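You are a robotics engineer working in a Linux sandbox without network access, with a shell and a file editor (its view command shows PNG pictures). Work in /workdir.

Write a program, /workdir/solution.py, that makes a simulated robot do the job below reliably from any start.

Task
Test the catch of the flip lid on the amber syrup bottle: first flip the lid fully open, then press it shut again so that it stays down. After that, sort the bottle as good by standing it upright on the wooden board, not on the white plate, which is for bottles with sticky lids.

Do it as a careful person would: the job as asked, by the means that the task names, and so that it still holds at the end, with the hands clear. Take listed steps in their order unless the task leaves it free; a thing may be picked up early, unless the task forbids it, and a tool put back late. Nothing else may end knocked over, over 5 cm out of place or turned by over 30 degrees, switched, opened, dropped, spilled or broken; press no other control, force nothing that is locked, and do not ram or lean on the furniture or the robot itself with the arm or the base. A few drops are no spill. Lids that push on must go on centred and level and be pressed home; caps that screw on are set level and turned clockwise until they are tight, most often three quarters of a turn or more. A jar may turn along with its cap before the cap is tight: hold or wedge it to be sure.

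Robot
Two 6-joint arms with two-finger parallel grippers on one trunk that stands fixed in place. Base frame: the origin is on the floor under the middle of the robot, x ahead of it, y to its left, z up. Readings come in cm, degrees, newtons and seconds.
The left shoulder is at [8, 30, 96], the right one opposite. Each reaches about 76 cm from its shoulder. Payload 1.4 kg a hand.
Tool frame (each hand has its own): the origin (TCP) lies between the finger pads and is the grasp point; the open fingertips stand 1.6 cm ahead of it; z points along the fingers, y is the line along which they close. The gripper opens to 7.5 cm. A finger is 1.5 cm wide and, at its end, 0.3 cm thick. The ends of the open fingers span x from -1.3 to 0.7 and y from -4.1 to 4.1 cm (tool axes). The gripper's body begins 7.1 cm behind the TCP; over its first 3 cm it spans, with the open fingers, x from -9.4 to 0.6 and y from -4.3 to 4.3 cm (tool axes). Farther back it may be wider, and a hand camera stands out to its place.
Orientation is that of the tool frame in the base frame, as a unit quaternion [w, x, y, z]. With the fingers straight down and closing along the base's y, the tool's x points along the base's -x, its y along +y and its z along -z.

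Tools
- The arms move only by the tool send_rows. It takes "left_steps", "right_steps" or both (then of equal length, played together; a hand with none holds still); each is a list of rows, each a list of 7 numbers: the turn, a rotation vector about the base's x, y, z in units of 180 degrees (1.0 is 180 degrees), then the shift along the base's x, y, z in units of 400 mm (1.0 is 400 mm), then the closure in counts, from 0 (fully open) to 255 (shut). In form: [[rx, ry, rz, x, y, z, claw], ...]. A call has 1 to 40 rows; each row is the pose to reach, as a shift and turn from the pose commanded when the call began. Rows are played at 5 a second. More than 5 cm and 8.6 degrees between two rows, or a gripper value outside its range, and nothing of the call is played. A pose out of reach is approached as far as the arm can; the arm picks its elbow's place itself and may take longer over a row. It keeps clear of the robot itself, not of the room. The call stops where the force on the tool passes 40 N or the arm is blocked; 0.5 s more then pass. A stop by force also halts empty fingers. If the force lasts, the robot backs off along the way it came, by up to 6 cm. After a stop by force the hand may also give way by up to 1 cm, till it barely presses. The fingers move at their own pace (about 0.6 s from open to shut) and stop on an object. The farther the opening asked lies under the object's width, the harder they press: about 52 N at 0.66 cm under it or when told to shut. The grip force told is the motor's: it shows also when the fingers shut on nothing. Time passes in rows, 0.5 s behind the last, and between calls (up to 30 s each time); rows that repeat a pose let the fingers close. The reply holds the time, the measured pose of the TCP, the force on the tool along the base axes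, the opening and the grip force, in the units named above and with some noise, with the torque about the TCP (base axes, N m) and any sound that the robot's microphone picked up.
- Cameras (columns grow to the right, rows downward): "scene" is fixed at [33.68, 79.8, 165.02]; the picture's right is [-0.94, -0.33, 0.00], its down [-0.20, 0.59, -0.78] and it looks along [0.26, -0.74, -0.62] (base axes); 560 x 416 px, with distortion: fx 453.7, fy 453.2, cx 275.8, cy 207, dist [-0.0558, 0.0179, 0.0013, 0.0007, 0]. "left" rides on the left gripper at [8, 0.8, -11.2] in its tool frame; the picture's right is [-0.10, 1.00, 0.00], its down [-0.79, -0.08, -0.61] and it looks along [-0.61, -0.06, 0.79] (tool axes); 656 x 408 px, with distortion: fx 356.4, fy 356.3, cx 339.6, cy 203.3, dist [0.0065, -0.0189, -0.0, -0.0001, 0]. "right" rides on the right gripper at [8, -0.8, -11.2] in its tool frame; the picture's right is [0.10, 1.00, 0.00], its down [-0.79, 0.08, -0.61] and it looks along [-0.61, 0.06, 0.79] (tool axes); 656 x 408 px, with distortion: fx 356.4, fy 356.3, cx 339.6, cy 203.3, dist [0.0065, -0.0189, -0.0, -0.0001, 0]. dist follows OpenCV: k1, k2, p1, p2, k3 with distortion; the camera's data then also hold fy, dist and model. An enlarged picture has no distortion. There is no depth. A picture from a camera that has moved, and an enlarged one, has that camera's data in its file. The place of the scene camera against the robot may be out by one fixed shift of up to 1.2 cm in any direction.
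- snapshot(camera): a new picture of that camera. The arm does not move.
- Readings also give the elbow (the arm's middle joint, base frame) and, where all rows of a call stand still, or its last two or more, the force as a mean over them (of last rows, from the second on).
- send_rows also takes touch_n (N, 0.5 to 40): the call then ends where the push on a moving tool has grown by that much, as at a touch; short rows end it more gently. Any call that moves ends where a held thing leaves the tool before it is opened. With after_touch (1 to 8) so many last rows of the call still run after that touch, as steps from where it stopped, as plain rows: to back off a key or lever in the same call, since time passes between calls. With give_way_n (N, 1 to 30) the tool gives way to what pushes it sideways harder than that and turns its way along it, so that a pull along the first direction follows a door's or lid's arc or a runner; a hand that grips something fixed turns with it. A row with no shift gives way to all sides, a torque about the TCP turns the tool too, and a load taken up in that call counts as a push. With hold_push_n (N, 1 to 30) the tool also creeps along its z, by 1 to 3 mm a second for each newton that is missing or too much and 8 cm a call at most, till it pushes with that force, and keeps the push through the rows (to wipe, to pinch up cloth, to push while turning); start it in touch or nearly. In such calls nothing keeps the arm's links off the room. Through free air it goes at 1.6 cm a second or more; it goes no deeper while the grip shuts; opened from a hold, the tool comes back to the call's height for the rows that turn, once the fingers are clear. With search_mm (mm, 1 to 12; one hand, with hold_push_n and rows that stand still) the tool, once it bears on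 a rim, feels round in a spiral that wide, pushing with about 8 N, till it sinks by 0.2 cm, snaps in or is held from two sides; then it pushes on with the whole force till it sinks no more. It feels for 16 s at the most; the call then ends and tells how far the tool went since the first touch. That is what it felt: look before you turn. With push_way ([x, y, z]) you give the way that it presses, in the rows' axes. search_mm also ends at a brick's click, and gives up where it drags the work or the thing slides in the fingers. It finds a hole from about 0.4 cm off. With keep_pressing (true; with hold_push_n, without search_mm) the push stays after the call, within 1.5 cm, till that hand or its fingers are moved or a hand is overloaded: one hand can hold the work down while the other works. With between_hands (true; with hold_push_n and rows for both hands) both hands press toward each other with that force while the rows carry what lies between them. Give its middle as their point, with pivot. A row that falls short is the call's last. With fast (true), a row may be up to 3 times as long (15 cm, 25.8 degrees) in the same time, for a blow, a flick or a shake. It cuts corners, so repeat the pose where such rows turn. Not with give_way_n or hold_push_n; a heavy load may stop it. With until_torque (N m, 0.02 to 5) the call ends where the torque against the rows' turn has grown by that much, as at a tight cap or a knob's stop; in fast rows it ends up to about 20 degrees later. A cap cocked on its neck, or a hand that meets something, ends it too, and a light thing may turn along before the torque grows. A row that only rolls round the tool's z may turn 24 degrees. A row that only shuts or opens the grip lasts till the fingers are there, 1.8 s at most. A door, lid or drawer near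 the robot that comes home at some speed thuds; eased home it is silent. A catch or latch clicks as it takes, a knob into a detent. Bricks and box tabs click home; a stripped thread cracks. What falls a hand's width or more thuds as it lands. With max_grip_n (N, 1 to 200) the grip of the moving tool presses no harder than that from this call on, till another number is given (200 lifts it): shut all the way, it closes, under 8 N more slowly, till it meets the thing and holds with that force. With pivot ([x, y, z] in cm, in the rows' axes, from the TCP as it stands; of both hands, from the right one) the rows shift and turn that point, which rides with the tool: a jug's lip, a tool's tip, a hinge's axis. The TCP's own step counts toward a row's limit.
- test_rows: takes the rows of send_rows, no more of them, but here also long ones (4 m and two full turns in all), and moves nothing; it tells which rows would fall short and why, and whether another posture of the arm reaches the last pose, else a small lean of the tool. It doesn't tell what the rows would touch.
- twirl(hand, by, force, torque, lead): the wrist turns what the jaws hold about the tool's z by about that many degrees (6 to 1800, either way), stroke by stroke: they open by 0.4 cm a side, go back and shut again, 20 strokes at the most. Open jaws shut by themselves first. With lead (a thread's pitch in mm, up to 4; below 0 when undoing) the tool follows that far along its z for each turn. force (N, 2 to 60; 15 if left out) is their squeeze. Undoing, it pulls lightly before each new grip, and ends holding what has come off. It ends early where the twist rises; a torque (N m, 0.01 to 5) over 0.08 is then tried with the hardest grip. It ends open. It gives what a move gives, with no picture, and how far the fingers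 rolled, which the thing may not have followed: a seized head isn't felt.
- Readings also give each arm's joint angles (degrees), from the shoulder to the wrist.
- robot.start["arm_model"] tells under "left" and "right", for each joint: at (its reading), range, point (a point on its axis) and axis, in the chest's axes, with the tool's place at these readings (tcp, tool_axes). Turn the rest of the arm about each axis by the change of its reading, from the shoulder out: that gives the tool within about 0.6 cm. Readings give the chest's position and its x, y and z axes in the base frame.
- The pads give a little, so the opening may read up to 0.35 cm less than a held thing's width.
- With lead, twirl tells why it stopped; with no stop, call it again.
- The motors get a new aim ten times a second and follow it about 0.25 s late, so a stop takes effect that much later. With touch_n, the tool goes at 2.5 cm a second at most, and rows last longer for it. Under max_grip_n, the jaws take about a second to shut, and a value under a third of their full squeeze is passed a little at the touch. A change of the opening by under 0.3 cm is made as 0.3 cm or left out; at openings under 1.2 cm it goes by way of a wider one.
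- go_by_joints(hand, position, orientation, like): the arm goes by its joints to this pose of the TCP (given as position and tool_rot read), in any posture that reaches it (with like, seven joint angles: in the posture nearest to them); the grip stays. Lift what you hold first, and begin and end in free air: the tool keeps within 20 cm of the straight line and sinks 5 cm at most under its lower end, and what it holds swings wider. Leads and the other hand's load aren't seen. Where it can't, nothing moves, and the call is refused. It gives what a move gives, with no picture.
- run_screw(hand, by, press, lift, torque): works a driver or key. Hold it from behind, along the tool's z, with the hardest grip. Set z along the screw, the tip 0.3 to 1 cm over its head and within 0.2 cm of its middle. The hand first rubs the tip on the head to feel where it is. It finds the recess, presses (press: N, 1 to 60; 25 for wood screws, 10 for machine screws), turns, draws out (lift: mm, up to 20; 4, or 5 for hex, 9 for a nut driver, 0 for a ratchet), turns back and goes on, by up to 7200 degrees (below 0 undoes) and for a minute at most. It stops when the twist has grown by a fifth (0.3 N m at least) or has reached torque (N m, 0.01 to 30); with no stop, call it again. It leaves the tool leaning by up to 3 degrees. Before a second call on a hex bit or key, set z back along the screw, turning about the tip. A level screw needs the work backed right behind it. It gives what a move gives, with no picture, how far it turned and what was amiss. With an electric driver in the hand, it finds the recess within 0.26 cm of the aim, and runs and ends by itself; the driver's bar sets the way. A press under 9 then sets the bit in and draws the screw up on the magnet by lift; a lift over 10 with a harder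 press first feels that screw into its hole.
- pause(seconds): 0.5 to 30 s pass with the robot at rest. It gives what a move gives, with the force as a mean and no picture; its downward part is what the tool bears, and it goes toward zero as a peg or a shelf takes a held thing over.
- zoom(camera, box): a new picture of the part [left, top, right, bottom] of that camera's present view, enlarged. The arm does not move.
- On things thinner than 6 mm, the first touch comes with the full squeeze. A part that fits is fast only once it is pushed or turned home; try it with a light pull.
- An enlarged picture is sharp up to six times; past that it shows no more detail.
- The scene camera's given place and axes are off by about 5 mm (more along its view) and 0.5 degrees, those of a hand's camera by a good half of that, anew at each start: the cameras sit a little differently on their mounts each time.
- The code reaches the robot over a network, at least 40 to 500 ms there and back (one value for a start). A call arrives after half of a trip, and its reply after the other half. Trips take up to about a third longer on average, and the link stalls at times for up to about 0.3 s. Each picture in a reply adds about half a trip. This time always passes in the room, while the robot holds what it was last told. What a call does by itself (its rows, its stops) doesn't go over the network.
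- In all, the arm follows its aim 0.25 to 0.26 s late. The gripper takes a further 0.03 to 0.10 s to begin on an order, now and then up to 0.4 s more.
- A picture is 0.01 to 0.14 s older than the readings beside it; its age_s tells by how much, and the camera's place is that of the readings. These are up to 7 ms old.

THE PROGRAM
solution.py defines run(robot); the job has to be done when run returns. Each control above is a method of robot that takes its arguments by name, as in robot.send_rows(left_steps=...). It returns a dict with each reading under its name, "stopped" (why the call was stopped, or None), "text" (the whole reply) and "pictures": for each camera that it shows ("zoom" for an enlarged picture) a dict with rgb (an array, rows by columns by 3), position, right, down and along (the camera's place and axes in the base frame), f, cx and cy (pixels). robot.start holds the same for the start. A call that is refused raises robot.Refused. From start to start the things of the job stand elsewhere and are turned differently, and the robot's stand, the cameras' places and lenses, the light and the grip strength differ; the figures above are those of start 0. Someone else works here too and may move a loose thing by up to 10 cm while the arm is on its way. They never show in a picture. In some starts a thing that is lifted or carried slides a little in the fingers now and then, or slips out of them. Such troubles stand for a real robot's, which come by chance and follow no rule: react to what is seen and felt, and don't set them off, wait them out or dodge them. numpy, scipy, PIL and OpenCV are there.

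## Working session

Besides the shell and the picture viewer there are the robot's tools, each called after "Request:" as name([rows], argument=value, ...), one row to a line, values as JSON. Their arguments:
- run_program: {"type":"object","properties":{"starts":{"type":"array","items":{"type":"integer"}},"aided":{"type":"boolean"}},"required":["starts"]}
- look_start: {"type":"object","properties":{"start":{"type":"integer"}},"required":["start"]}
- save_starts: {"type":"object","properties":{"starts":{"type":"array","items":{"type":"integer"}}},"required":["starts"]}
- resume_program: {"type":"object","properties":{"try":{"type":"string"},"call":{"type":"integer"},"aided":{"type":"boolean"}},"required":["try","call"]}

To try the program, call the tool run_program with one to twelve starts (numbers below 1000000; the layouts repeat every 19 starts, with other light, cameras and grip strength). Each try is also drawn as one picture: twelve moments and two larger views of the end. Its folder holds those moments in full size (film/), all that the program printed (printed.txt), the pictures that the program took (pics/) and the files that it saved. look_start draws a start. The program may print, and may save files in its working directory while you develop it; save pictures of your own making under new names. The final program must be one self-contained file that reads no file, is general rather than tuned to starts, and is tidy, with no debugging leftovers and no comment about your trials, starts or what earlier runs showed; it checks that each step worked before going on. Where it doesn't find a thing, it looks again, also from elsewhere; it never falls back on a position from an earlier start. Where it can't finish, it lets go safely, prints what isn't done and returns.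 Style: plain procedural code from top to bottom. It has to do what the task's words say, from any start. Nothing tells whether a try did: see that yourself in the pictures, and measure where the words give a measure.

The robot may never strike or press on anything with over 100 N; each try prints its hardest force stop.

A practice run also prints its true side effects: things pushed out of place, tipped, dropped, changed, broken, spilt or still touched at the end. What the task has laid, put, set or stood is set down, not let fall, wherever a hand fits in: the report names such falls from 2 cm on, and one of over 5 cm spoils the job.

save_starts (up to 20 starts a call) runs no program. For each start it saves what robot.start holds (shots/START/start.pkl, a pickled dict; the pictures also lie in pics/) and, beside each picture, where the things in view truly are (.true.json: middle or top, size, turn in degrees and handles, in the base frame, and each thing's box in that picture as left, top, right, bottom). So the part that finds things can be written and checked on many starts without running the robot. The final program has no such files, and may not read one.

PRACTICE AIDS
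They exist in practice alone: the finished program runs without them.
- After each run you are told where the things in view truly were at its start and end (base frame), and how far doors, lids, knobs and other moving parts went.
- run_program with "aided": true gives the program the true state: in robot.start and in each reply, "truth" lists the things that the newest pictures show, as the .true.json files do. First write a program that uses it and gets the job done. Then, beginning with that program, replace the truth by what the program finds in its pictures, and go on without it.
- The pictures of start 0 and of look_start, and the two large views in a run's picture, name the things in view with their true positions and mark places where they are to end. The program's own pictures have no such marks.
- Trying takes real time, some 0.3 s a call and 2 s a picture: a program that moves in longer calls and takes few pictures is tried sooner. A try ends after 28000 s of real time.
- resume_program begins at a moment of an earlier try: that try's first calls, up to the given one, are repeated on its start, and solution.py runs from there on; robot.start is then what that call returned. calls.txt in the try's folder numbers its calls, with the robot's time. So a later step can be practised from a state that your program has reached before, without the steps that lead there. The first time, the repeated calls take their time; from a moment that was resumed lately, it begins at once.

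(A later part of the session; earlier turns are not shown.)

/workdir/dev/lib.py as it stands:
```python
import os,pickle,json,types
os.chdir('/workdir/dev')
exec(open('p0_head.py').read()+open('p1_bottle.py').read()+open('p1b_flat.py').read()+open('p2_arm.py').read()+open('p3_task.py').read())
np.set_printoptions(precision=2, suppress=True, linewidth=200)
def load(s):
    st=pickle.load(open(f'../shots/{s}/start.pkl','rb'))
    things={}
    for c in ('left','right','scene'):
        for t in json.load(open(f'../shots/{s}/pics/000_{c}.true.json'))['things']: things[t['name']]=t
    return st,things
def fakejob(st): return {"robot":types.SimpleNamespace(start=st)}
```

```bash
cd /workdir/dev && cat p1b_flat.py p2_arm.py
```

```text
# ---------------------------------------------------------------- seeing the counter, the board and the plate

def top_view(pic):
    """The picture laid out on GRID: where it shows the speckled counter, the wood and the white china."""
    points = np.dstack([GRID, np.full(GRID.shape[:2], COUNTER_Z + 0.65 * BOARD_HEIGHT)])
    colour = np.dstack([sample(pic["rgb"][..., i].astype(np.float32), project(pic, points)) for i in range(3)])
    seen = np.isfinite(colour[..., 0]) & ((points - pic["position"]) @ pic["along"] > 5)
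    colour = np.log(np.nan_to_num(colour) + 10)
    fine = cv2.GaussianBlur(colour[..., 1], (0, 0), 0.5) - cv2.medianBlur(colour[..., 1], 5)
    rough = cv2.medianBlur(cv2.blur(np.abs(fine), (3, 3)), 5)
    speckled, smooth = seen & (rough > 0.04), seen & (rough < 0.03)
    if speckled.any():
        colour = cv2.medianBlur(colour, 3) - np.median(colour[speckled], axis=0)
    light, red, blue = colour[..., 1], colour[..., 0] - colour[..., 1], colour[..., 2] - colour[..., 1]
    plain = (np.abs(cv2.blur(light, (7, 7))) < 0.45) & (np.abs(cv2.blur(blue, (5, 5))) < 0.15)
    return {"counter": cv2.morphologyEx((speckled & plain).astype(np.uint8), cv2.MORPH_OPEN, np.ones((5, 5), np.uint8)) > 0,
            "board": smooth & (np.abs(red - 0.1) < 0.055) & (np.abs(blue + 0.11) < 0.1) & (np.abs(light - 0.2) < 0.55),
            "plate": smooth & (red < -0.05) & (blue > 0.14) & (light > 0.3)}


def outside(flat, xy):
    """How far points lie outside the board's or the plate's outline; below zero within it."""
    d = np.abs((xy - flat["xy"]) @ turn(UP, flat["yaw"])[:2, :2])
    if flat["name"] == "plate":
        return np.linalg.norm(d, axis=-1) - PLATE_RADIUS
    d = d - BOARD_HALVES
    return np.linalg.norm(np.maximum(d, 0), axis=-1) + np.minimum(d.max(-1), 0)


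def find_flat(view, name):
    """The best place for the board's or the plate's outline in a top view, or None if too little of it shows."""
    thing, counter = view[name].astype(np.float32), view["counter"].astype(np.float32)
    line = np.arange(-22, 22.1, CELL)
    patch = np.stack(np.meshgrid(line, line, indexing="ij"), -1)
    best = None
    for yaw in range(0, 180 if name == "board" else 1, 4):
        gap = outside({"name": name, "xy": np.zeros(2), "yaw": yaw}, patch)
        inner, ring = (gap < 0).astype(np.float32), ((gap > 0.5) & (gap < 3.5)).astype(np.float32)
        match = cv2.filter2D(thing - counter, -1, inner - 0.6 * ring, borderType=cv2.BORDER_CONSTANT)
        at = np.unravel_index(np.argmax(match * (GRID[..., 0] > 38)), match.shape)
        if best is None or match[at] > best["match"]:
            best = {"name": name, "xy": GRID[at], "yaw": yaw, "match": match[at]}
    gap = outside(best, GRID)
    best["shown"] = thing[gap < 0].sum() / inner.sum()
    framed = counter[(gap > 0.5) & (gap < 3.5)].sum() / ring.sum()
    return best if best["shown"] > 0.25 and framed > 0.12 and counter[gap < -1.5].mean() < 0.12 else None


def front_edge(view):
    """The x at which the counter begins."""
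    share = view["counter"][:, np.abs(GRID[0, :, 1]) < 30].mean(1)
    return GRID[np.argmax(cv2.blur(share, (1, 9)).ravel() > 0.3 * np.percentile(share, 85)), 0, 0]

# ---------------------------------------------------------------- the arms

class Trouble(Exception):
    """A step did not work out."""


def read_pose(reply, hand):
    w, x, y, z = reply[hand + "_tool_rot"]
    return np.array(reply[hand + "_position"], float), Rotation.from_quat([x, y, z, w]).as_matrix()


def forward(job, hand, angles):
    """The tool's pose and the joints' places at these joint angles."""
    model = job["robot"].start["arm_model"][hand]
    R, t, joints = np.eye(3), np.array(job["robot"].start["chest position"], float), []
    for point, axis, at, angle in zip(np.array(model["point"]), np.array(model["axis"]), model["at"], angles):
        joints.append((R @ point + t, R @ axis))
        step = spin(axis * np.radians(angle - at))
        t, R = t + R @ (point - step @ point), R @ step
    return R @ model["tcp"] + t, R @ np.array(model["tool_axes"]).T, np.array(joints)


def solve(job, hand, p, R):
    """The joint angles for this pose of the tool, or None."""
    angles = np.array([-SIDE[hand] * outward(hand, p), 15, 0, 90, 20, 90, 0])
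    for _ in range(30):
        q, S, joints = forward(job, hand, angles)
        miss = np.r_[p - q, 20 * rotvec(R @ S.T)]
        if np.linalg.norm(miss) < 0.05:
            return angles
        J = np.radians(np.hstack([np.cross(joints[:, 1], q - joints[:, 0]), 20 * joints[:, 1]]).T)
        change = J.T @ np.linalg.solve(J @ J.T + 1e-4 * np.eye(6), miss)
        angles = angles + change * min(1, 25 / np.abs(change).max())
    return None


def slack(job, hand, pose):
    """By how many degrees the joints stay inside their ranges, and the elbow bent, at this pose."""
    angles = solve(job, hand, *pose)
    if angles is None:
        return -99.0
    low, high = np.array(job["robot"].start["arm_model"][hand]["range"]).T
    return min(np.minimum(angles - low, high - angles)[high > low].min(), angles[3] - 20)


def tool_pose(job, hand):
    """The tool's pose as read, with the lean put right that its camera has shown."""
    p, R = read_pose(job["reply"], hand)
    return p, job["lean"][hand] @ R


def aim_for(job, hand, pose, force=None, part=(0, 0, 0)):
    """Where to aim the springy joints so that the tool stands at `pose` while its `part` presses with `force`."""
    p, R = pose[0], job["lean"][hand].T @ pose[1]
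    if force is not None:
        angles = solve(job, hand, p, R)
        if angles is None:
            raise Trouble(f"the {hand} arm cannot reach so far")
        q, S, joints = forward(job, hand, angles)
        torques = np.cross(joints[:, 1], q + S @ part - joints[:, 0]) @ force
        bent_q, bent_S, _ = forward(job, hand, angles + np.degrees(torques / STIFFNESS))
        p, R = p + bent_q - q, bent_S @ S.T @ R
    shift, twist = job["trim"][hand]
    return p + shift, twist @ R


def blend(a, b, share):
    return a[0] + share * (b[0] - a[0]), spin(share * rotvec(b[1] @ a[1].T)) @ a[1]


def steps_between(a, b, step, turn_step):
    return int(np.ceil(max(np.linalg.norm(b[0] - a[0]) / step, degrees_between(a[1], b[1]) / turn_step, 0.5)))


def drive(job, legs, step=3.0, turn_step=7.0, **options):
    """Leads the aims in straight lines through the legs; each leg holds an aim for one hand or for both."""
    rows, here = [], job["aim"]
    for leg in legs:
        n = max(steps_between(here[hand], leg[hand], step, turn_step) for hand in leg)
        rows += [{hand: blend(here[hand], leg[hand], k / n) for hand in leg} for k in range(1, n + 1)]
        here = leg
    for first in range(0, len(rows), 40):
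        part, steps = rows[first:first + 40], {}
        for hand in here:
            p, R = job["aim"][hand]
            steps[hand + "_steps"] = [[*(rotvec(row[hand][1] @ R.T) / np.pi).tolist(), *((row[hand][0] - p) / 40).tolist(),
                                       job["claw"][hand]] for row in part]
        job["reply"] = reply = job["robot"].send_rows(**steps, **options)
        job["aim"].update(part[-1])
        job["clicked"] |= "click" in reply["text"]
        if reply["stopped"]:
            job["aim"] = {hand: read_pose(reply, hand) for hand in SIDE}
            raise Trouble(reply["stopped"])
        if "out of reach" in reply["text"]:
            job["aim"].update({hand: read_pose(reply, hand) for hand in here})
            raise Trouble("a pose is out of reach")


def move(job, hand, poses, force=None, part=(0, 0, 0), **options):
    drive(job, [{hand: aim_for(job, hand, pose, force, part)} for pose in poses], **options)


def settle(job, hand, pose, within=0.15, **options):
    """Goes to a pose in free air, and trims the aim until the soft joints have really brought the tool there."""
    for _ in range(4):
        move(job, hand, [pose], **options)
        p, R = tool_pose(job, hand)
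        miss, twist_miss = pose[0] - p, rotvec(pose[1] @ R.T)
        if np.linalg.norm(miss) < within and np.degrees(np.linalg.norm(twist_miss)) < 8 * within:
            return
        shift, twist = job["trim"][hand]
        if np.linalg.norm(shift + miss) > 2.2:
            raise Trouble(f"something holds the {hand} hand back")
        job["trim"][hand] = shift + 0.8 * miss, spin(0.8 * twist_miss) @ twist


def set_gap(job, hand, gap):
    job["claw"][hand] = int(np.clip(255 * (1 - gap / 7.5), 0, 255))
    drive(job, [{hand: job["aim"][hand]}] * 2, max_grip_n=45)


def aloft(hand, pose):
    """A pose above this one from which the hand can travel over everything on the counter."""
    straight, base = outward(hand, pose[0]), np.array([6.0, 30.0 * SIDE[hand], TRAVEL_Z])
    p = base + min(np.linalg.norm((pose[0] - base)[:2]), 46) * level(straight)
    return p, tool_axes(straight + 0.4 * wrap(bearing(pose[1][:, 2]) - straight), 42)


def park(job, hand, inward=0.0):
    """Takes a hand that is in free air to its side, from where its camera overlooks the counter."""
    job["trim"][hand], job["lean"][hand] = (np.zeros(3), np.eye(3)), np.eye(3)
    pose = np.array([28, SIDE[hand] * (30 - inward), COUNTER_Z + 21]), tool_axes(-SIDE[hand] * (20 + inward / 4), 58)
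    if np.linalg.norm(pose[0] - job["aim"][hand][0]) > 1:
        move(job, hand, [pose])


# ---------------------------------------------------------------- the hands' cameras

def finger_outline():
    """Points of the open fingers' outline in tool axes, and the direction in which it runs on from each."""
    outer = [(0.6, y, z) for z, y in ((1.5, 4.04), (1, 4.14), (0.5, 4.23), (0, 4.32), (-0.5, 4.4), (-1, 4.5), (-1.5, 4.68), (-2, 4.89))]
    inner = [(-0.7 - 0.87 * (1.6 - z), 3.79 + max(0, -0.055 * z), z) for z in np.arange(1.5, -2.1, -0.5)]
    points = np.array(outer + inner + [(0.2, 3.76, 1.6), (-0.3, 3.76, 1.6)] + [(0.55, y, 1.63) for y in (3.84, 3.87, 3.9)])
    ways = np.array([(0, -0.25, 1)] * 8 + [(-0.87, 0, -1)] * 8 + [(-1, 0, 0)] * 2 + [(0, -1, 0)] * 3)
    return np.vstack([points, points * [1, -1, 1]]), np.vstack([ways, ways * [-1, 1, -1]])


def mount_error(pic, p, R):
    """How far the camera sits off its given place, in tool axes, judged by where it shows the open fingers."""
    points, ways = finger_outline()
    along = project(pic, (points + 0.02 * ways) @ R.T + p) - project(pic, points @ R.T + p)
    out = along[:, ::-1] * [-1, 1] / np.linalg.norm(along, axis=1, keepdims=True)
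    grey = cv2.GaussianBlur(pic["rgb"].mean(-1).astype(np.float32), (0, 0), 0.8)
    best = np.zeros(3)
    for span, step, side in ((1.05, 0.07, 2.5), (0.15, 0.015, 1.2)):
        line = np.arange(-span, span + 1e-6, step)
        shifts = best + np.stack(np.meshgrid(line, line, line), -1).reshape(-1, 3)
        pixels = project(pic, (points - shifts[:, None]) @ R.T + p)
        contrast = sample(grey, pixels + side * out, 0.0) - sample(grey, pixels - side * out, 0.0)
        best = shifts[np.argmax(np.tanh(contrast / 80).mean(1))]
    return best


def picture(job, camera):
    pic = prepare(job["robot"].snapshot(camera=camera)["pictures"][camera])
    if camera in SIDE:
        tcp, R = read_pose(job["reply"], camera)
        pic["position"] = pic["position"] + R @ job["mount"][camera]
        pic = turned(pic, job["lean"][camera], tcp)
    return pic


def turned(pic, R, pivot):
    """The same picture, taken to come from a camera that is turned by R about `pivot`."""
    return dict(pic, position=pivot + R @ (pic["position"] - pivot), **{way: R @ pic[way] for way in ("right", "down", "along")})


def levelled(pic, fit, foot):
    """The picture with its camera so placed that the bottle in it stands upright at `foot`."""
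    pic = turned(pic, swing(fit["R"][:, 2], UP), fit["p"])
    return dict(pic, position=pic["position"] + foot - fit["p"])


def righted(job, hand, pic, fit):
    """Learns from the upright bottle how the hand truly leans, and returns the bottle with that put right."""
    tcp, lean = read_pose(job["reply"], hand)[0], swing(fit["R"][:, 2], UP)
    job["lean"][hand] = lean @ job["lean"][hand]
    return dict(fit, p=tcp + lean @ (fit["p"] - tcp), R=lean @ fit["R"], lid=lid_angle(pic, fit["p"], fit["R"]))


def near(bottle, degrees, cm):
    """Expects the bottle about as it was last known."""
    def prior(p, R):
        return np.r_[np.degrees(rotvec(R @ bottle["R"].T)) / degrees, (p + 12 * R[:, 2] - bottle["p"] - 12 * UP) / cm]
    return prior


def look(job, hand, bottle):
    """Measures the standing bottle with a hand's camera from where all of it shows."""
    pic = picture(job, hand)
    prior = standing(read_pose(job["reply"], hand)[0], bottle["p"][2], 4.0, 1.0)
    fit = fit_bottle(pic, bottle["p"], bottle["R"], job["lid"], (4, 1.1, 0.5, 0.2), prior)
    if not sound(fit):
        fit = search_bottle(pic, job["lid"], prior)
    if not sound(fit) or np.degrees(np.arccos(fit["R"][2, 2])) > 10:
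        raise Trouble("the bottle is not standing where it was")
    return righted(job, hand, pic, fit)


def look_close(job, hand, bottle, reach):
    """Measures the bottle from near by, where a part of it is hidden."""
    pic = picture(job, hand)
    fit = fit_bottle(pic, bottle["p"], bottle["R"], job["lid"], (reach, 0.5, 0.2), near(bottle, 3.0, reach))
    if not fit or fit["score"] < 0.55 or fit["edges"] < 0.35:
        raise Trouble("the bottle is not where it was")
    return righted(job, hand, pic, fit)
```

```bash
cd /workdir/dev && cat p3_task.py
```

```text
# ---------------------------------------------------------------- overlooking the counter

def overlook(job, camera):
    """The standing bottle, the board and the plate, as far as one camera shows them."""
    pic = picture(job, camera)
    eye = pic["position"]
    fit = search_bottle(pic, job["lid"], standing(eye, COUNTER_Z + 0.5, 4.0 if camera in SIDE else 0.7, 1.5))
    if sound(fit):
        xy = (eye + swing(fit["R"][:, 2], UP) @ (fit["p"] - eye))[:2] if camera in SIDE else fit["p"][:2]
        bottle = upright(xy, ground(job, xy), yaw_of(fit))
        pic = levelled(pic, fit, bottle["p"]) if camera in SIDE else pic
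    elif camera in SIDE:
        return {}
    view = top_view(pic)
    return {"bottle": bottle if sound(fit) else None, "board": find_flat(view, "board"), "plate": find_flat(view, "plate")}


def survey(job):
    """Finds the bottle, the board and the plate: with the scene camera, else with the hands', also from other places."""
    found = {}
    for inward in (0, -12, 14):
        for hand in SIDE:
            park(job, hand, inward)
        for camera in ("scene", "left", "right"):
            for name, thing in overlook(job, camera).items():
                if thing and (name not in found or found[name].get("shown", 1) < 0.55 < thing.get("shown", 0)):
                    found[name] = thing
            if len(found) == 3 and found["board"]["shown"] > 0.55:
                break
        if "bottle" in found and "board" in found:
            job["board"], job["plate"] = found["board"], found.get("plate", job["plate"])
            xy = found["bottle"]["p"][:2]
            return upright(xy, ground(job, xy), yaw_of(found["bottle"]))
    raise Trouble("the board is not to be seen" if "bottle" in found else "the bottle is not to be seen standing")


def ground(job, xy):
    return COUNTER_Z + BOARD_HEIGHT * bool(job["board"] and outside(job["board"], xy) < -1)


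def clearance(job, xy):
    return np.min([outside(flat, xy) for flat in (job["board"], job["plate"]) if flat], axis=0)


def work_spot(job):
    """A place on the bare counter where both hands can work on the bottle."""
    spots = GRID[(GRID[..., 0] >= min(max(46, job["edge"] + 9), 52)) & (GRID[..., 0] <= 53) & (np.abs(GRID[..., 1] + 7) <= 11)]
    return spots[np.argmin(np.maximum(11 - clearance(job, spots), 0) ** 2 + np.linalg.norm(spots - WORK_SPOT, axis=1))]


def work_yaw(xy):
    """The bottle's yaw at which the left hand can hold it while the right one gets at its lid."""
    return (outward("left", xy) + outward("right", xy)) / 2 - 73


def ready_for_test(job, bottle):
    xy = bottle["p"][:2]
    return np.linalg.norm(xy - work_spot(job)) < 5 and clearance(job, xy) > 4.5 and abs(wrap(yaw_of(bottle) - work_yaw(xy))) < 10


def board_beside(job, camera, bottle):
    """Finds the board in a picture that is first brought in line with the bottle's known place."""
    pic = picture(job, camera)
    fit = fit_bottle(pic, bottle["p"], bottle["R"], job["lid"], (7, 1.1, 0.5, 0.2), near(bottle, 3.0, 4.0))
    if not fit or fit["score"] < 0.55 or fit["edges"] < 0.35:
        return None
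    return find_flat(top_view(levelled(pic, fit, bottle["p"])), "board")


def watch_board(job, bottle):
    """Looks at the board around the bottle with the right hand's camera, else with the scene camera."""
    base = np.array([6.0, -30.0, COUNTER_Z + 25])
    heading = bearing(bottle["p"] - base)
    move(job, "right", [(base + 33 * level(heading), tool_axes(heading, 58))])
    return board_beside(job, "right", bottle) or board_beside(job, "scene", bottle)


# ---------------------------------------------------------------- moving the bottle

def grip_poses(bottle, grip):
    """The hand's poses for a first look at the bottle, for a close look, and for gripping it."""
    heading, height = grip["heading"], grip["height"]
    return [pose_at(bottle, z * UP - back * level(heading), heading, pitch)
            for back, z, pitch in ((15, 13, 42), (7.5, height + 0.3, grip["pitch"]), (grip["short"], height, grip["pitch"]))]


def ease(job, hand, bottle, grip):
    """The least slack of the joints in taking or leaving the bottle with this grip; reaching across counts against it."""
    view, close, hold = grip_poses(bottle, grip)
    least = 3 * (SIDE[hand] * view[0][1] + 16)
    for pose in (hold, (hold[0] + 5 * UP, hold[1]), close, view, aloft(hand, view)):
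        if least > 0:
            least = min(least, slack(job, hand, pose))
    return least


def plan_shift(job, bottle, xy):
    """The hand, the grip and the bottle's pose at `xy` with which it is turned as nearly as can be for the test."""
    plans = []
    for hand in SIDE:
        for grip in BODY_GRIPS + CAP_GRIPS:
            taking = ease(job, hand, bottle, grip)
            for off in sorted(range(-180, 180, 10), key=abs) if taking > 4 else ():
                goal = upright(xy, COUNTER_Z, work_yaw(xy) + off)
                if abs(wrap(yaw_of(goal) + grip["heading"] - outward(hand, xy))) < 70 and ease(job, hand, goal, grip) > 14:
                    cost = (off != 0) * (30 + max(abs(off), 50) / 2) + 3 * max(20 - taking, 0)
                    plans.append((cost + (grip in CAP_GRIPS) * (8 + abs(grip["heading"] % 180 - 90) / 10), hand, grip, goal))
                    break
    if not plans:
        raise Trouble("neither hand can grip the bottle where it stands")
    return min(plans, key=lambda plan: plan[0])[1:]


def take(job, hand, bottle, grip):
    """Grips the standing bottle and returns where it is."""
    view = grip_poses(bottle, grip)[0]
    move(job, hand, [aloft(hand, view), view])
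    job["low"][hand] = True
    seen = look(job, hand, bottle)
    there = upright(seen["p"][:2], ground(job, seen["p"][:2]), yaw_of(seen))
    if np.linalg.norm(there["p"] - bottle["p"]) > 6 or degrees_between(there["R"], bottle["R"]) > 20 or ease(job, hand, there, grip) < 2:
        job["bottle"] = there
        raise Trouble("the bottle stands elsewhere now")
    for reach in (4, 2):
        settle(job, hand, grip_poses(seen, grip)[1], within=0.3, step=2.0)
        last, seen = seen, look_close(job, hand, seen, reach)
        if np.linalg.norm(seen["p"] - last["p"]) < 1.5:
            break
    settle(job, hand, grip_poses(seen, grip)[2], within=0.25, step=1.0)
    look_held(job, hand, seen, grip)
    job["holding"] = hand
    set_gap(job, hand, 0)
    if not -0.6 < job["reply"][hand + "_finger_gap"] - grip["width"] < 0.8:
        raise Trouble("the fingers have missed the bottle")
    look_held(job, hand, seen, grip)
    return seen


def look_held(job, hand, seen, grip):
    p, R = tool_pose(job, hand)
    q, S = grip_poses(seen, grip)[2]
    bottle = {"p": p + R @ S.T @ (seen["p"] - q), "R": R @ S.T @ seen["R"]}
    fit = fit_bottle(picture(job, hand), bottle["p"], bottle["R"], job["lid"], (1.5, 0.5, 0.2), near(bottle, 5.0, 1.0))
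    return fit and dict(fit, p=seen["R"].T @ S @ R.T @ (fit["p"] + grip["height"] * fit["R"][:, 2] - p), R=seen["R"].T @ S @ R.T @ fit["R"])


def check_hold(job, hand, grip):
    if job["reply"][hand + "_finger_gap"] < grip["width"] - 1.2:
        raise Trouble("the bottle has slipped from the fingers")


def lift(job, hand, pose):
    """Raises the bottle to this pose of the hand, with a brief extra pull against the joints' friction."""
    for extra in (1.2, 1.9, 2.6, 3.3, 4.0):
        drive(job, [{hand: aim_for(job, hand, pose, (WEIGHT + more) * UP)} for more in (extra, extra, extra, 0)], step=0.9)
        if tool_pose(job, hand)[0][2] > pose[0][2] - 0.7:
            return
    raise Trouble("the bottle does not come up")


def carry(job, hand, grip, start, goal):
    """Carries the bottle from one pose of the hand to another, keeping the sagging arm to its way."""
    n = steps_between(start, goal, 8, 35)
    for k in range(1, n + 1):
        pose = blend(start, goal, k / n)
        move(job, hand, [pose], WEIGHT * UP, step=1.5, turn_step=5)
        check_hold(job, hand, grip)
        shift, twist = job["trim"][hand]
        job["trim"][hand] = np.clip(shift + 0.5 * (pose[0] - tool_pose(job, hand)[0]), -0.8, 0.8), twist


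def set_down(job, hand, pose):
    """Lowers the bottle until it stands."""
    drive(job, [{hand: aim_for(job, hand, pose, force * UP)} for force in (WEIGHT, 0.0, -1.5)], step=0.6)


def let_go(job, hand):
    """Opens the fingers gently and draws them back."""
    move(job, hand, [tool_pose(job, hand)], step=1.0)
    set_gap(job, hand, job["reply"][hand + "_finger_gap"] + 0.7)
    set_gap(job, hand, 7.5)
    job["holding"] = None
    p, R = tool_pose(job, hand)
    move(job, hand, [(p - 7 * level(bearing(R[:, 2])) + 0.5 * UP, R)], step=1.5)


def rise(job, hand):
    p, R = tool_pose(job, hand)
    move(job, hand, [aloft(hand, (p - 4 * level(bearing(R[:, 2])), R))])
    job["low"][hand] = False


def raised(pose, height):
    return pose[0] + height * UP, pose[1]


def shift_bottle(job, bottle):
    """Stands the bottle on the work spot, turned so that the hands can get at its lid, or more nearly so."""
    hand, grip, goal = plan_shift(job, bottle, work_spot(job))
    seen = take(job, hand, bottle, grip)
    way = np.linspace(bottle["p"][:2], goal["p"][:2], 12)
    height = HOVER + BOARD_HEIGHT * (clearance(job, way).min() < 6.5)
    goal["p"][2] += seen["p"][2] - bottle["p"][2]
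    start, end = grip_poses(seen, grip)[2], grip_poses(goal, grip)[2]
    start, over = raised(start, COUNTER_Z + height - bottle["p"][2]), raised(end, height)
    lift(job, hand, start)
    carry(job, hand, grip, start, over)
    look_held(job, hand, seen, grip)
    set_down(job, hand, end)
    let_go(job, hand)
    rise(job, hand)


# ---------------------------------------------------------------- the lid

def hold_down(job, newtons):
    """The left hand's aim with which it presses the bottle onto the counter."""
    return aim_for(job, "left", job["hold"], -newtons * UP)


def look_at_lid(job, bottle, point, heading, reach):
    if job["claw"]["right"]:
        set_gap(job, "right", 7.5)
    settle(job, "right", pose_at(bottle, point, heading, 0, 90, SLOPED_CORNER), within=0.25, step=2.0)
    return look_close(job, "right", bottle, reach)


def pop_lid(job, bottle):
    """Sets the shut fingertips against the collar, under the tab, and lifts harder each time until the catch gives."""
    set_gap(job, "right", 0)
    settle(job, "right", pose_at(bottle, (0, -2.7, 15.85), 125, 0, 90, SLOPED_CORNER), within=0.12, step=1.0)
    inward = 3 * bottle["R"][:, 1]
    touch, under = (pose_at(bottle, (0, -1.84, z), 125, 0, 90, SLOPED_CORNER) for z in (15.85, 16.55))
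    move(job, "right", [touch, touch], inward, SLOPED_CORNER, step=0.5)
    job["lid"] = None

    def lifting(newtons):
        return {"left": hold_down(job, newtons + 2), "right": aim_for(job, "right", under, inward + newtons * UP, SLOPED_CORNER)}

    drive(job, [lifting(4)], step=0.7)
    for newtons in (7, 9, 11, 13, 15.5, 18, 21):
        if tool_pose(job, "right")[0][2] > under[0][2] + 2:
            break
        drive(job, [lifting(newtons), lifting(newtons), lifting(4)], step=1.5)
    drive(job, [{"left": hold_down(job, 6), "right": aim_for(job, "right", pose_at(bottle, (1, -5, 20.5), 125, 5, 90, TIP))}], step=1.5)


def swing_open(job, bottle):
    """Follows the lid round its hinge with the fingertips and presses it against its stop."""
    set_gap(job, "right", 0)
    front, *arc, stop = (pose_at(bottle, (0, y, z), 122, 15, 90, TIP) for y, z in
                         ((-3.3, 17.9), (-1.8, 17.9), (-0.6, 18.7), (0.9, 19.4), (2.5, 19.6), (3.9, 19.3), (4.7, 18.4)))
    settle(job, "right", front, step=1.5)
    move(job, "right", arc + [stop], step=0.5)
    move(job, "right", [stop, stop], -2 * UP, TIP, step=0.5)
    move(job, "right", [pose_at(bottle, point, 135, 10, 90, TIP) for point in ((0.8, 4.7, 21), (6, 0, 21))], step=1.5)


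def swing_shut(job, bottle):
    """Reaches under the open lid from the side and sweeps it over with the fingers' straight edge."""
    set_gap(job, "right", 0)
    side, *arc = (pose_at(bottle, point, 145, 10, 90, STRAIGHT_CORNER) for point in
                  ((4.8, 3, 15), (-0.3, 6.1, 15), (-0.3, 6.1, 17), (-0.5, 5.5, 18.6), (-0.8, 4, 19.1), (-0.9, -0.3, 19.1)))
    settle(job, "right", side, within=0.2, step=1.5)
    move(job, "right", arc, step=0.6)


def press_shut(job, bottle):
    """Presses on the front of the lid, harder each time until the catch clicks."""
    set_gap(job, "right", 0)
    over, on = (pose_at(bottle, (-1.1, -0.6, z), 130, 8, 90, STRAIGHT_CORNER) for z in (19.2, 17.9))
    settle(job, "right", over, within=0.25, step=1.0)

    def pressing(newtons):
        return {"right": aim_for(job, "right", on, -newtons * UP, (0, 0, 0.5))}

    drive(job, [pressing(3)], step=0.6)
    for newtons in (6, 9, 12, 15, 18, 22):
        if job["clicked"]:
            break
        drive(job, [pressing(newtons), pressing(newtons), pressing(3)], step=1.5)
    move(job, "right", [over, pose_at(bottle, (2, -5, 19.5), 128, 5, 90, TIP)], step=1.5)


def test_lid(job, bottle):
    """With the left hand holding the bottle down, flips the lid fully open and presses it shut again."""
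    bottle = take(job, "left", bottle, STEADYING_GRIP)
    job["hold"] = tool_pose(job, "left")
    drive(job, [{"left": hold_down(job, 6)}], step=0.7)
    far, close, beside = ((2.5, -9, 16.5), 125), ((1, -4.5, 16.5), 125), ((6, -2, 18), 148)
    job["low"]["right"] = True
    bottle = look_at_lid(job, bottle, *far, 4)
    bottle = look_at_lid(job, bottle, *close, 1.1)
    for _ in range(10):
        if not job["opened"] and bottle["lid"] < 14:
            pop_lid(job, bottle)
            bottle = look_at_lid(job, bottle, *close, 1.5)
        elif not job["opened"]:
            swing_open(job, bottle)
            bottle = look_at_lid(job, bottle, *beside, 1.5)
            job["opened"], job["clicked"] = bottle["lid"] >= 142, False
        elif bottle["lid"] > 6 or not job["clicked"]:
            if bottle["lid"] > 15:
                swing_shut(job, bottle)
            press_shut(job, bottle)
            bottle = look_at_lid(job, bottle, *close, 1.5)
        else:
            job["lid"], job["tested"] = 0.0, True
            break
    move(job, "right", [pose_at(bottle, far[0], far[1], 0, 90, SLOPED_CORNER)])
    job["low"]["right"] = False
    park(job, "right")
    let_go(job, "left")
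    rise(job, "left")
    if not job["tested"]:
        raise Trouble("the lid would not " + ("shut" if job["opened"] else "open"))


# ---------------------------------------------------------------- the board

def place_on_board(job, grip, z):
    """How the bottle is to stand on the board: as near its middle as the left arm reaches with ease."""
    toward = level(outward("left", job["board"]["xy"]))[:2]
    for short in np.arange(0, 12, 1.0):
        goal = upright(job["board"]["xy"] - short * toward, z, bearing(toward) - grip["heading"])
        if outside(job["board"], goal["p"][:2]) < -4.5 and ease(job, "left", goal, grip) > 12:
            return goal
    raise Trouble("the board is out of reach")


def stand_on_board(job, bottle, grip):
    """Carries the bottle over the middle of the board, sets it down, and sees whether it stands well."""
    seen = take(job, "left", bottle, grip)
    top = COUNTER_Z + BOARD_HEIGHT
    here = raised(grip_poses(seen, grip)[2], top + HOVER - bottle["p"][2])
    lift(job, "left", here)
    for _ in range(4):
        goal = place_on_board(job, grip, top + seen["p"][2] - bottle["p"][2])
        end = grip_poses(goal, grip)[2]
        carry(job, "left", grip, here, raised(end, HOVER))
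        here, last = raised(end, HOVER), job["board"]
        hanging = np.r_[goal["p"][:2], top] + tool_pose(job, "left")[0] - end[0]
        job["board"] = watch_board(job, dict(goal, p=hanging)) or last
        if np.linalg.norm(job["board"]["xy"] - last["xy"]) < 1.6:
            break
    look_held(job, "left", seen, grip)
    set_down(job, "left", end)
    let_go(job, "left")
    move(job, "left", [grip_poses(goal, grip)[0]])
    seen = look(job, "left", goal)
    rise(job, "left")
    park(job, "left")
    job["board"] = watch_board(job, dict(seen, p=np.r_[seen["p"][:2], top])) or job["board"]
    park(job, "right")
    job["sorted"] = outside(job["board"], seen["p"][:2]) < -4


# ---------------------------------------------------------------- the job

def begin(robot):
    """Notes what is known at the start, and raises the hands above the counter."""
    job = {"robot": robot, "reply": robot.start, "aim": {hand: read_pose(robot.start, hand) for hand in SIDE},
           "trim": {hand: (np.zeros(3), np.eye(3)) for hand in SIDE}, "lean": {hand: np.eye(3) for hand in SIDE},
           "claw": {hand: 0 for hand in SIDE}, "low": {hand: False for hand in SIDE}, "holding": None,
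           "bottle": None, "board": None, "plate": None, "lid": 0.0, "opened": False, "clicked": False, "tested": False, "sorted": False}
    job["mount"] = {hand: mount_error(robot.start["pictures"][hand], *job["aim"][hand]) for hand in SIDE}
    job["edge"] = front_edge(top_view(robot.start["pictures"]["scene"]))
    drive(job, [{hand: (np.array([27, 30 * side, COUNTER_Z + 14]), tool_axes(0, 70)) for hand, side in SIDE.items()}])
    return job


def back_off(job):
    """After a mishap: lets the bottle stand, and takes both hands away from it."""
    for hand in ("right", "left"):
        if job["holding"] == hand:
            set_down(job, hand, tool_pose(job, hand))
            let_go(job, hand)
        if job["low"][hand]:
            rise(job, hand)
        if job["claw"][hand]:
            set_gap(job, hand, 7.5)
        park(job, hand)


def next_step(job):
    bottle = survey(job)
    bottle, job["bottle"] = job["bottle"] or bottle, None
    if not job["tested"] and ready_for_test(job, bottle):
        test_lid(job, bottle)
    elif job["tested"] and ease(job, "left", bottle, BODY_GRIPS[0]) > 10:
        stand_on_board(job, bottle, BODY_GRIPS[0])
    else:
        shift_bottle(job, bottle)


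def run(robot):
    job = begin(robot)
    for _ in range(16):
        try:
            next_step(job)
        except (Trouble, robot.Refused) as trouble:
            print("Trying again:", trouble)
            back_off(job)
        if job["sorted"]:
            print("The lid was flipped open and pressed shut, and the bottle stands on the board.")
            return
    print("Not done:", ", ".join(text for key, text in (("opened", "opening the lid"), ("tested", "shutting the lid"),
                                                        ("sorted", "standing the bottle on the board")) if not job[key]))
```

```bash
cd /workdir/dev && cat dbg.py mk.sh; ls; ls /workdir /workdir/runs 2>/dev/null
```

```text
import pickle, traceback
np.set_printoptions(precision=2, suppress=True, linewidth=200)
LOG, MOVES, DEPTH, STATE, LINES = [], [], [0], {}, []
_print = print
def print(*a):
    LINES.append(" ".join(str(v) for v in a))
    if str(a[0]).startswith(("Trying", "Not done", "The lid")): _print(*a)
def _truth(job):
    for t in job["reply"].get("truth", []): STATE[t["name"]] = t
    l, b = STATE.get("cane syrup bottle flip lid"), STATE.get("cane syrup bottle")
    return f"lid {l and l['now']} b {b and (b['centre'], b['yaw'], b['tilt'])}" if b else ""
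def _short(x):
    if isinstance(x, dict) and "p" in x:
        return f"{x['p']} yaw {yaw_of(x):.0f} up {np.degrees(x['R'][:2, 2]).round(1)} " + " ".join(f"{k} {x[k]:.2f}" for k in ("score", "shown", "edges", "lid") if k in x)
    if isinstance(x, dict) and "xy" in x: return f"{x['name']} {x['xy']} {x['yaw']} {x['shown']:.2f}"
    if isinstance(x, tuple): return " ".join(_short(v) for v in x)
    return str(x)
def _wrap(name):
    f = globals()[name]
    def g(job, *a, **k):
        print(" " * DEPTH[0] + f"> {name} t={job['reply']['time']}"); DEPTH[0] += 1
        try: out = f(job, *a, **k)
        finally: DEPTH[0] -= 1
        extra = ""
        if name in ("look", "look_close"): extra = f"lean {np.degrees(rotvec(job['lean'][a[0]]))}"
        if name == "survey": extra = f"{_short(job['board'])} {_short(job['plate'])} edge {job['edge']}"
        if out is not None: print(" " * DEPTH[0] + f"< {name}", _short(out), extra)
        return out
    globals()[name] = g
for _n in "survey plan_shift take look look_close look_held lift carry set_down pop_lid swing_open swing_shut press_shut watch_board back_off place_on_board".split(): _wrap(_n)
_drive = drive
def drive(job, legs, **kw):
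    try: _drive(job, legs, **kw)
    finally:
        r = job["reply"]; MOVES.append((list(legs[0]), dict(job["aim"]), {k: v for k, v in r.items() if k != "pictures"}))
        extra = [l for l in r["text"].split("\n") if not l.startswith(("left_", "right_", "time", "chest", "left joints", "right joints", "stops so far"))]
        for hand in legs[0]:
            p, R = read_pose(r, hand)
            print(" " * DEPTH[0] + f". {hand[0]} {p} lag {job['aim'][hand][0] - p} F {r[hand + '_ft_force']} g {r[hand + '_finger_gap']}", _truth(job), extra or "")
_picture = picture
def picture(job, camera):
    pic = _picture(job, camera)
    LOG.append({"camera": camera, "pic": {k: v for k, v in pic.items() if k not in ("amber", "dark", "planes", "evidence")}, "fit": None, "lid": job["lid"],
                "reply": {k: v for k, v in job["reply"].items() if k != "pictures"}, "who": traceback.extract_stack()[-2].name})
    print(" " * DEPTH[0] + f"picture {len(LOG) - 1} {camera}")
    return pic
_fit_bottle = fit_bottle
def fit_bottle(pic, p, R, *a):
    fit = _fit_bottle(pic, p, R, *a)
    LOG[-1]["fit"] = fit; LOG[-1].setdefault("guess", (p, R))
    return fit
_run = run
def run(robot):
    try: _run(robot)
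    finally:
        open("dbg.txt", "w").write("\n".join(LINES) + "\n")
        pickle.dump(LOG, open("log.pkl", "wb")); pickle.dump((robot.start["arm_model"], robot.start["chest position"], MOVES), open("moves.pkl", "wb"))
cd /workdir/dev
cat p0_head.py p1_bottle.py p1b_flat.py p2_arm.py p3_task.py > final.py
if [ "$1" = final ]; then cp final.py ../solution.py; else cat final.py dbg.py > ../solution.py; fi
b1.py
b2.py
b3.py
base.py
dbg.py
ds.py
e1.py
e2.py
e3.py
e4.py
e5.py
e6.py
final.py
fing.pkl
fing.py
h1.py
l1.py
lag.py
lib.py
m1.py
mk.sh
mont.py
p0_head.py
p1_bottle.py
p1b_flat.py
p2_arm.py
p3_task.py
pl.py
pl2.py
r1.py
shape.pkl
shape.py
shape2.pkl
shape2.py
sl.py
sm.py
st1.py
t1.py
t2.py
unwrap.py
v2.py
vis0.py
vl2.py
vlog.py
ws.py
/workdir:
dev
pics
runs
shots
solution.py
start0
w

/workdir/runs:
002_start0
003_start6
004_start7
005_start15
005_start3
006_start8
007_start8
008_start8
009_start8
010_start8
011_start8
012_start8
013_start0
013_start1
013_start11
013_start14
013_start3
013_start6
013_start7
013_start9
014_start1
014_start14
014_start21
014_start23
014_start24
014_start29
014_start31
014_start32
014_start34
014_start35
014_start36
014_start37
```

```bash
cd /workdir/dev && cat sm.py sl.py ds.py vl2.py; python sm.py 014 | head -120
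```

```text
import sys,re,glob
for d in sorted(sum([glob.glob(f'/workdir/runs/{a}*') for a in sys.argv[1:]],[])):
    out=[];cur='';lid='?';n=0;tilt=0
    for l in open(d+'/dbg.txt'):
        m=re.search(r'lid ([-\d.]+) b \(\[([^\]]*)\], ([-\d.]+), (\d+)',l)
        if m: lid=m.group(1); tilt=max(tilt,int(m.group(4)))
        if re.match(r' *\. r',l): n+=1
        if 'heard' in l: out.append('['+re.search(r"heard: ([^']*)",l).group(1)+']')
        m=re.match(r' *> (\w+)',l)
        if m:
            name=m.group(1)
            if cur in ('pop_lid','swing_open','swing_shut','press_shut'): out.append(f'{cur}#{n}->{lid}')
            if cur in ('set_down',): out.append(f'set(t{tilt})'); tilt=0
            cur=name;n=0
        m=re.match(r' *< plan_shift (\w+) .*heading.: (\d+)',l)
        if m: out.append(m.group(1)[0]+m.group(2))
        m=re.match(r'< look_close .*score ([\d.]+) shown ([\d.]+) edges ([\d.]+) lid ([\d.]+)',l)
        if m: out.append(f'(see {float(m.group(4)):.0f} {m.group(1)}/{m.group(3)})')
        if l.startswith('Trying'): out.append('!'+l[14:50].strip()+'!')
    print(d.split('/')[-1],' '.join(out))
import sys,re,glob,numpy as np
for d in sorted(sum([glob.glob(f'/workdir/runs/{a}*') for a in sys.argv[1:]],[])):
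    out=[];on=False;prev=None
    for l in open(d+'/dbg.txt'):
        m=re.match(r' *\. (\w) \[([^\]]*)\].* g ([\d.]+) lid .* b \(\[([^\]]*)\], ([-\d.]+), (\d+)',l)
        if m:
            p=np.array(m.group(2).split(),float); b=np.array(eval(m.group(4)))
            if on and m.group(1)==hand: out.append(f"{b[2]-p[2]-z0:.1f}"+(f"/{m.group(6)}" if int(m.group(6))>3 else ""))
            prev=(m.group(1),b[2]-p[2])
        if re.match(r' *> lift',l) and not on: on=True; hand,z0=prev; out.append(f'| {hand}{"C" if z0<-4 else "B"}')
        if re.match(r' *> set_down',l): out.append('v')
        if re.match(r' *> (survey|look )',l) or (on and len(out)>1 and out[-2]=='v'): on=False
    print(d[-11:],' '.join(out))
exec(open('/workdir/dev/lib.py').read())
import glob,re,sys
def entries(pattern):
    for d in sorted(glob.glob('../runs/'+pattern)):
        if not os.path.exists(d+'/dbg.txt'): continue
        L=pickle.load(open(d+'/log.pkl','rb')); cur=None
        for l in open(d+'/dbg.txt'):
            m=re.search(r'lid ([-\d.]+) b \(\[([^\]]*)\], ([-\d.]+), (\d+)',l)
            if m: cur=dict(angle=float(m.group(1)),centre=np.array(eval(m.group(2))),yaw=float(m.group(3)),tilt=float(m.group(4)))
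            m=re.search(r'picture (\d+)',l)
            if m: yield dict(L[int(m.group(1))],run=d[8:],i=int(m.group(1)),truth=cur)
if __name__=='__main__':
    D=[e for e in entries(sys.argv[1]) if e['who']=='look_close' and e['camera']=='right' and abs(e['pic']['right'][2])>0.7 and e['fit']]
    pickle.dump(D,open('/workdir/w/lid.pkl','wb')); print(len(D))
import sys
sys.path.insert(0,'/workdir/dev')
from vlog import *
ims=[]
for spec in sys.argv[3:]:
    run,sel=spec.split('/')
    L=pickle.load(open(rundir(run)+'/log.pkl','rb'))
    for i in eval('['+sel+']'):
        e=L[i]; pic=e['pic']; fit=e['fit']
        im=overlay(pic,fit,e['lid'])
        if fit: print(run,i,e['who'],{k:round(float(fit[k]),2) for k in ('score','shown','edges')},fit['p'],round(yaw_of(fit)))
        k=int(np.argmax([-pic['down'][2],pic['right'][2],pic['down'][2],-pic['right'][2]]))
        im=np.ascontiguousarray(np.rot90(im,k))
        if k%2: im=im[130:560]
        im=np.ascontiguousarray(im)
        cv2.putText(im,f"{run} {i} {e['who']} {e['camera']}",(5,20),0,0.6,(0,0,255),2); ims.append(im)
mont(ims,'../w/m.png',int(sys.argv[1]),int(sys.argv[2]))
014_start1 l180 set(t7) r180 set(t6) r90 set(t2) (see 0 0.90/0.58) (see 0 0.89/0.53) pop_lid#16->98.7 (see 90 0.89/0.48) swing_open#11->150.0 (see 146 0.92/0.56) swing_shut#5->12.6 [click] press_shut#13->-0.0 (see 0 0.87/0.48) set(t8)
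014_start14 r270 !the bottle is not where it was! r270 !the bottle is not where it was! r270 !the bottle is not where it was! r270 !the bottle is not where it was! r270 !the bottle is not where it was! r270 !the bottle is not where it was! r270 !the bottle is not where it was! r270 !the bottle is not where it was! r270 !the bottle is not where it was! r270 !the bottle is not where it was! r270 !the bottle is not where it was! r270 !the bottle is not where it was! r270 !the bottle is not where it was! r270 !the bottle is not where it was! r270 !the bottle is not where it was! r270 !the bottle is not where it was!
014_start21 l0 set(t2) (see 0 0.84/0.56) (see 0 0.86/0.54) pop_lid#16->100.6 (see 150 0.80/0.49) swing_open#10->150.0 (see 144 0.89/0.52) swing_shut#4->5.5 [click] press_shut#14->-0.0 (see 0 0.78/0.49) set(t2)
014_start23 r180 set(t2) r90 set(t2) (see 0 0.85/0.60) (see 0 0.86/0.54) pop_lid#11->39.5 (see 40 0.82/0.49) swing_open#9->150.0 (see 148 0.91/0.54) swing_shut#4->5.2 [click] press_shut#9->-0.0 (see 0 0.84/0.49) set(t4)
014_start24 r90 set(t1) (see 0 0.87/0.60) (see 0 0.88/0.56) pop_lid#16->106.5 (see 0 0.88/0.51) pop_lid#11->106.6 (see 0 0.87/0.51) pop_lid#10->106.7 (see 0 0.87/0.51) pop_lid#9->106.8 (see 0 0.88/0.52) pop_lid#9->106.8 (see 0 0.87/0.51) pop_lid#11->106.9 (see 0 0.87/0.51) pop_lid#9->107.0 (see 0 0.87/0.51) pop_lid#12->107.1 (see 0 0.87/0.51) pop_lid#12->107.2 (see 0 0.87/0.51) pop_lid#10->107.2 (see 0 0.87/0.51) !the lid would not open! (see 150 0.86/0.56) (see 0 0.86/0.51) pop_lid#10->107.4 (see 0 0.88/0.50) pop_lid#10->107.5 (see 0 0.87/0.50) pop_lid#10->107.5 (see 150 0.87/0.50) swing_open#11->150.0 (see 148 0.92/0.53) swing_shut#4->5.4 [click] press_shut#12->-0.0 (see 2 0.86/0.53) set(t3)
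014_start29 l0 set(t4) (see 0 0.81/0.57) (see 0 0.84/0.53) pop_lid#14->66.8 (see 70 0.86/0.51) swing_open#10->94.0 (see 88 0.91/0.52) swing_open#12->93.5 (see 88 0.91/0.56) swing_open#10->92.4 (see 88 0.91/0.57) swing_open#9->92.3 (see 88 0.91/0.58) swing_open#10->92.3 (see 88 0.91/0.56) swing_open#10->92.3 (see 88 0.90/0.56) swing_open#13->92.2 (see 90 0.92/0.55) swing_open#9->92.2 (see 90 0.92/0.57) swing_open#10->92.1 (see 86 0.91/0.55) !the lid would not open! (see 84 0.83/0.56) (see 86 0.82/0.48) swing_open#9->150.0 (see 150 0.92/0.53) swing_shut#4->5.3 [click] press_shut#11->-0.0 (see 0 0.85/0.48) set(t3)
014_start31 l0 !the bottle stands elsewhere now! r90 set(t2) (see 0 0.80/0.58) (see 0 0.78/0.56) pop_lid#10->-0.0 (see 150 0.79/0.56) swing_open#10->-0.0 (see 0 0.83/0.58) pop_lid#17->92.7 (see 70 0.80/0.57) swing_open#10->94.0 (see 86 0.84/0.59) swing_open#11->93.4 (see 84 0.86/0.58) swing_open#9->92.4 (see 86 0.85/0.58) swing_open#11->93.0 (see 86 0.85/0.57) swing_open#9->91.7 (see 86 0.84/0.65) swing_open#9->93.0 (see 84 0.86/0.59) swing_open#11->93.1 (see 86 0.85/0.58) !the lid would not open! (see 72 0.80/0.61) (see 70 0.79/0.52) swing_open#9->99.4 (see 94 0.86/0.53) swing_open#11->100.1 (see 96 0.86/0.55) swing_open#11->150.0 (see 146 0.89/0.55) swing_shut#4->5.5 [click] press_shut#15->-0.0 (see 0 0.77/0.53) set(t5)
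014_start32 r0 set(t2) l0 set(t3) (see 0 0.86/0.64) (see 0 0.86/0.58) pop_lid#14->92.1 (see 82 0.88/0.52) swing_open#9->150.0 (see 148 0.92/0.55) swing_shut#4->5.5 [click] press_shut#12->-0.0 (see 0 0.85/0.52) set(t4)
014_start34 l270 !the bottle is not where it was! l270 !the bottle is not where it was! l270 !the bottle is not where it was! l270 !the bottle is not where it was! l270 !the bottle is not where it was! l270 !the bottle is not where it was! l270 !the bottle is not where it was! l270 !the bottle is not where it was! l270 !the bottle is not where it was! l270 !the bottle is not where it was! l270 !the bottle is not where it was! l270 !the bottle is not where it was! l270 !the bottle is not where it was! l270 !the bottle is not where it was! l270 !the bottle is not where it was! l270 !the bottle is not where it was!
014_start35 l0 set(t3) (see 0 0.84/0.62) (see 0 0.84/0.58) pop_lid#12->72.9 (see 68 0.81/0.53) swing_open#10->150.0 (see 148 0.92/0.54) swing_shut#4->5.2 [click] press_shut#10->-0.0 (see 0 0.78/0.54) set(t3)
014_start36 l180 set(t2) r180 set(t2) l76 !stopped in row 7 (left hand): the he! set(t1) l76 !stopped in row 11 (left hand): the h! set(t1) l76 set(t1) (see 0 0.83/0.62) (see 0 0.87/0.59) pop_lid#12->60.3 (see 68 0.85/0.55) swing_open#10->150.0 (see 144 0.90/0.51) swing_shut#4->25.9 [click] press_shut#12->-0.0 (see 0 0.84/0.54) set(t2)
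014_start37 l0 set(t3) (see 0 0.85/0.60) (see 0 0.84/0.55) pop_lid#13->94.1 (see 144 0.85/0.49) swing_open#9->150.0 (see 148 0.91/0.54) swing_shut#4->14.5 [click] press_shut#11->-0.0 (see 0 0.83/0.50) set(t2)
```

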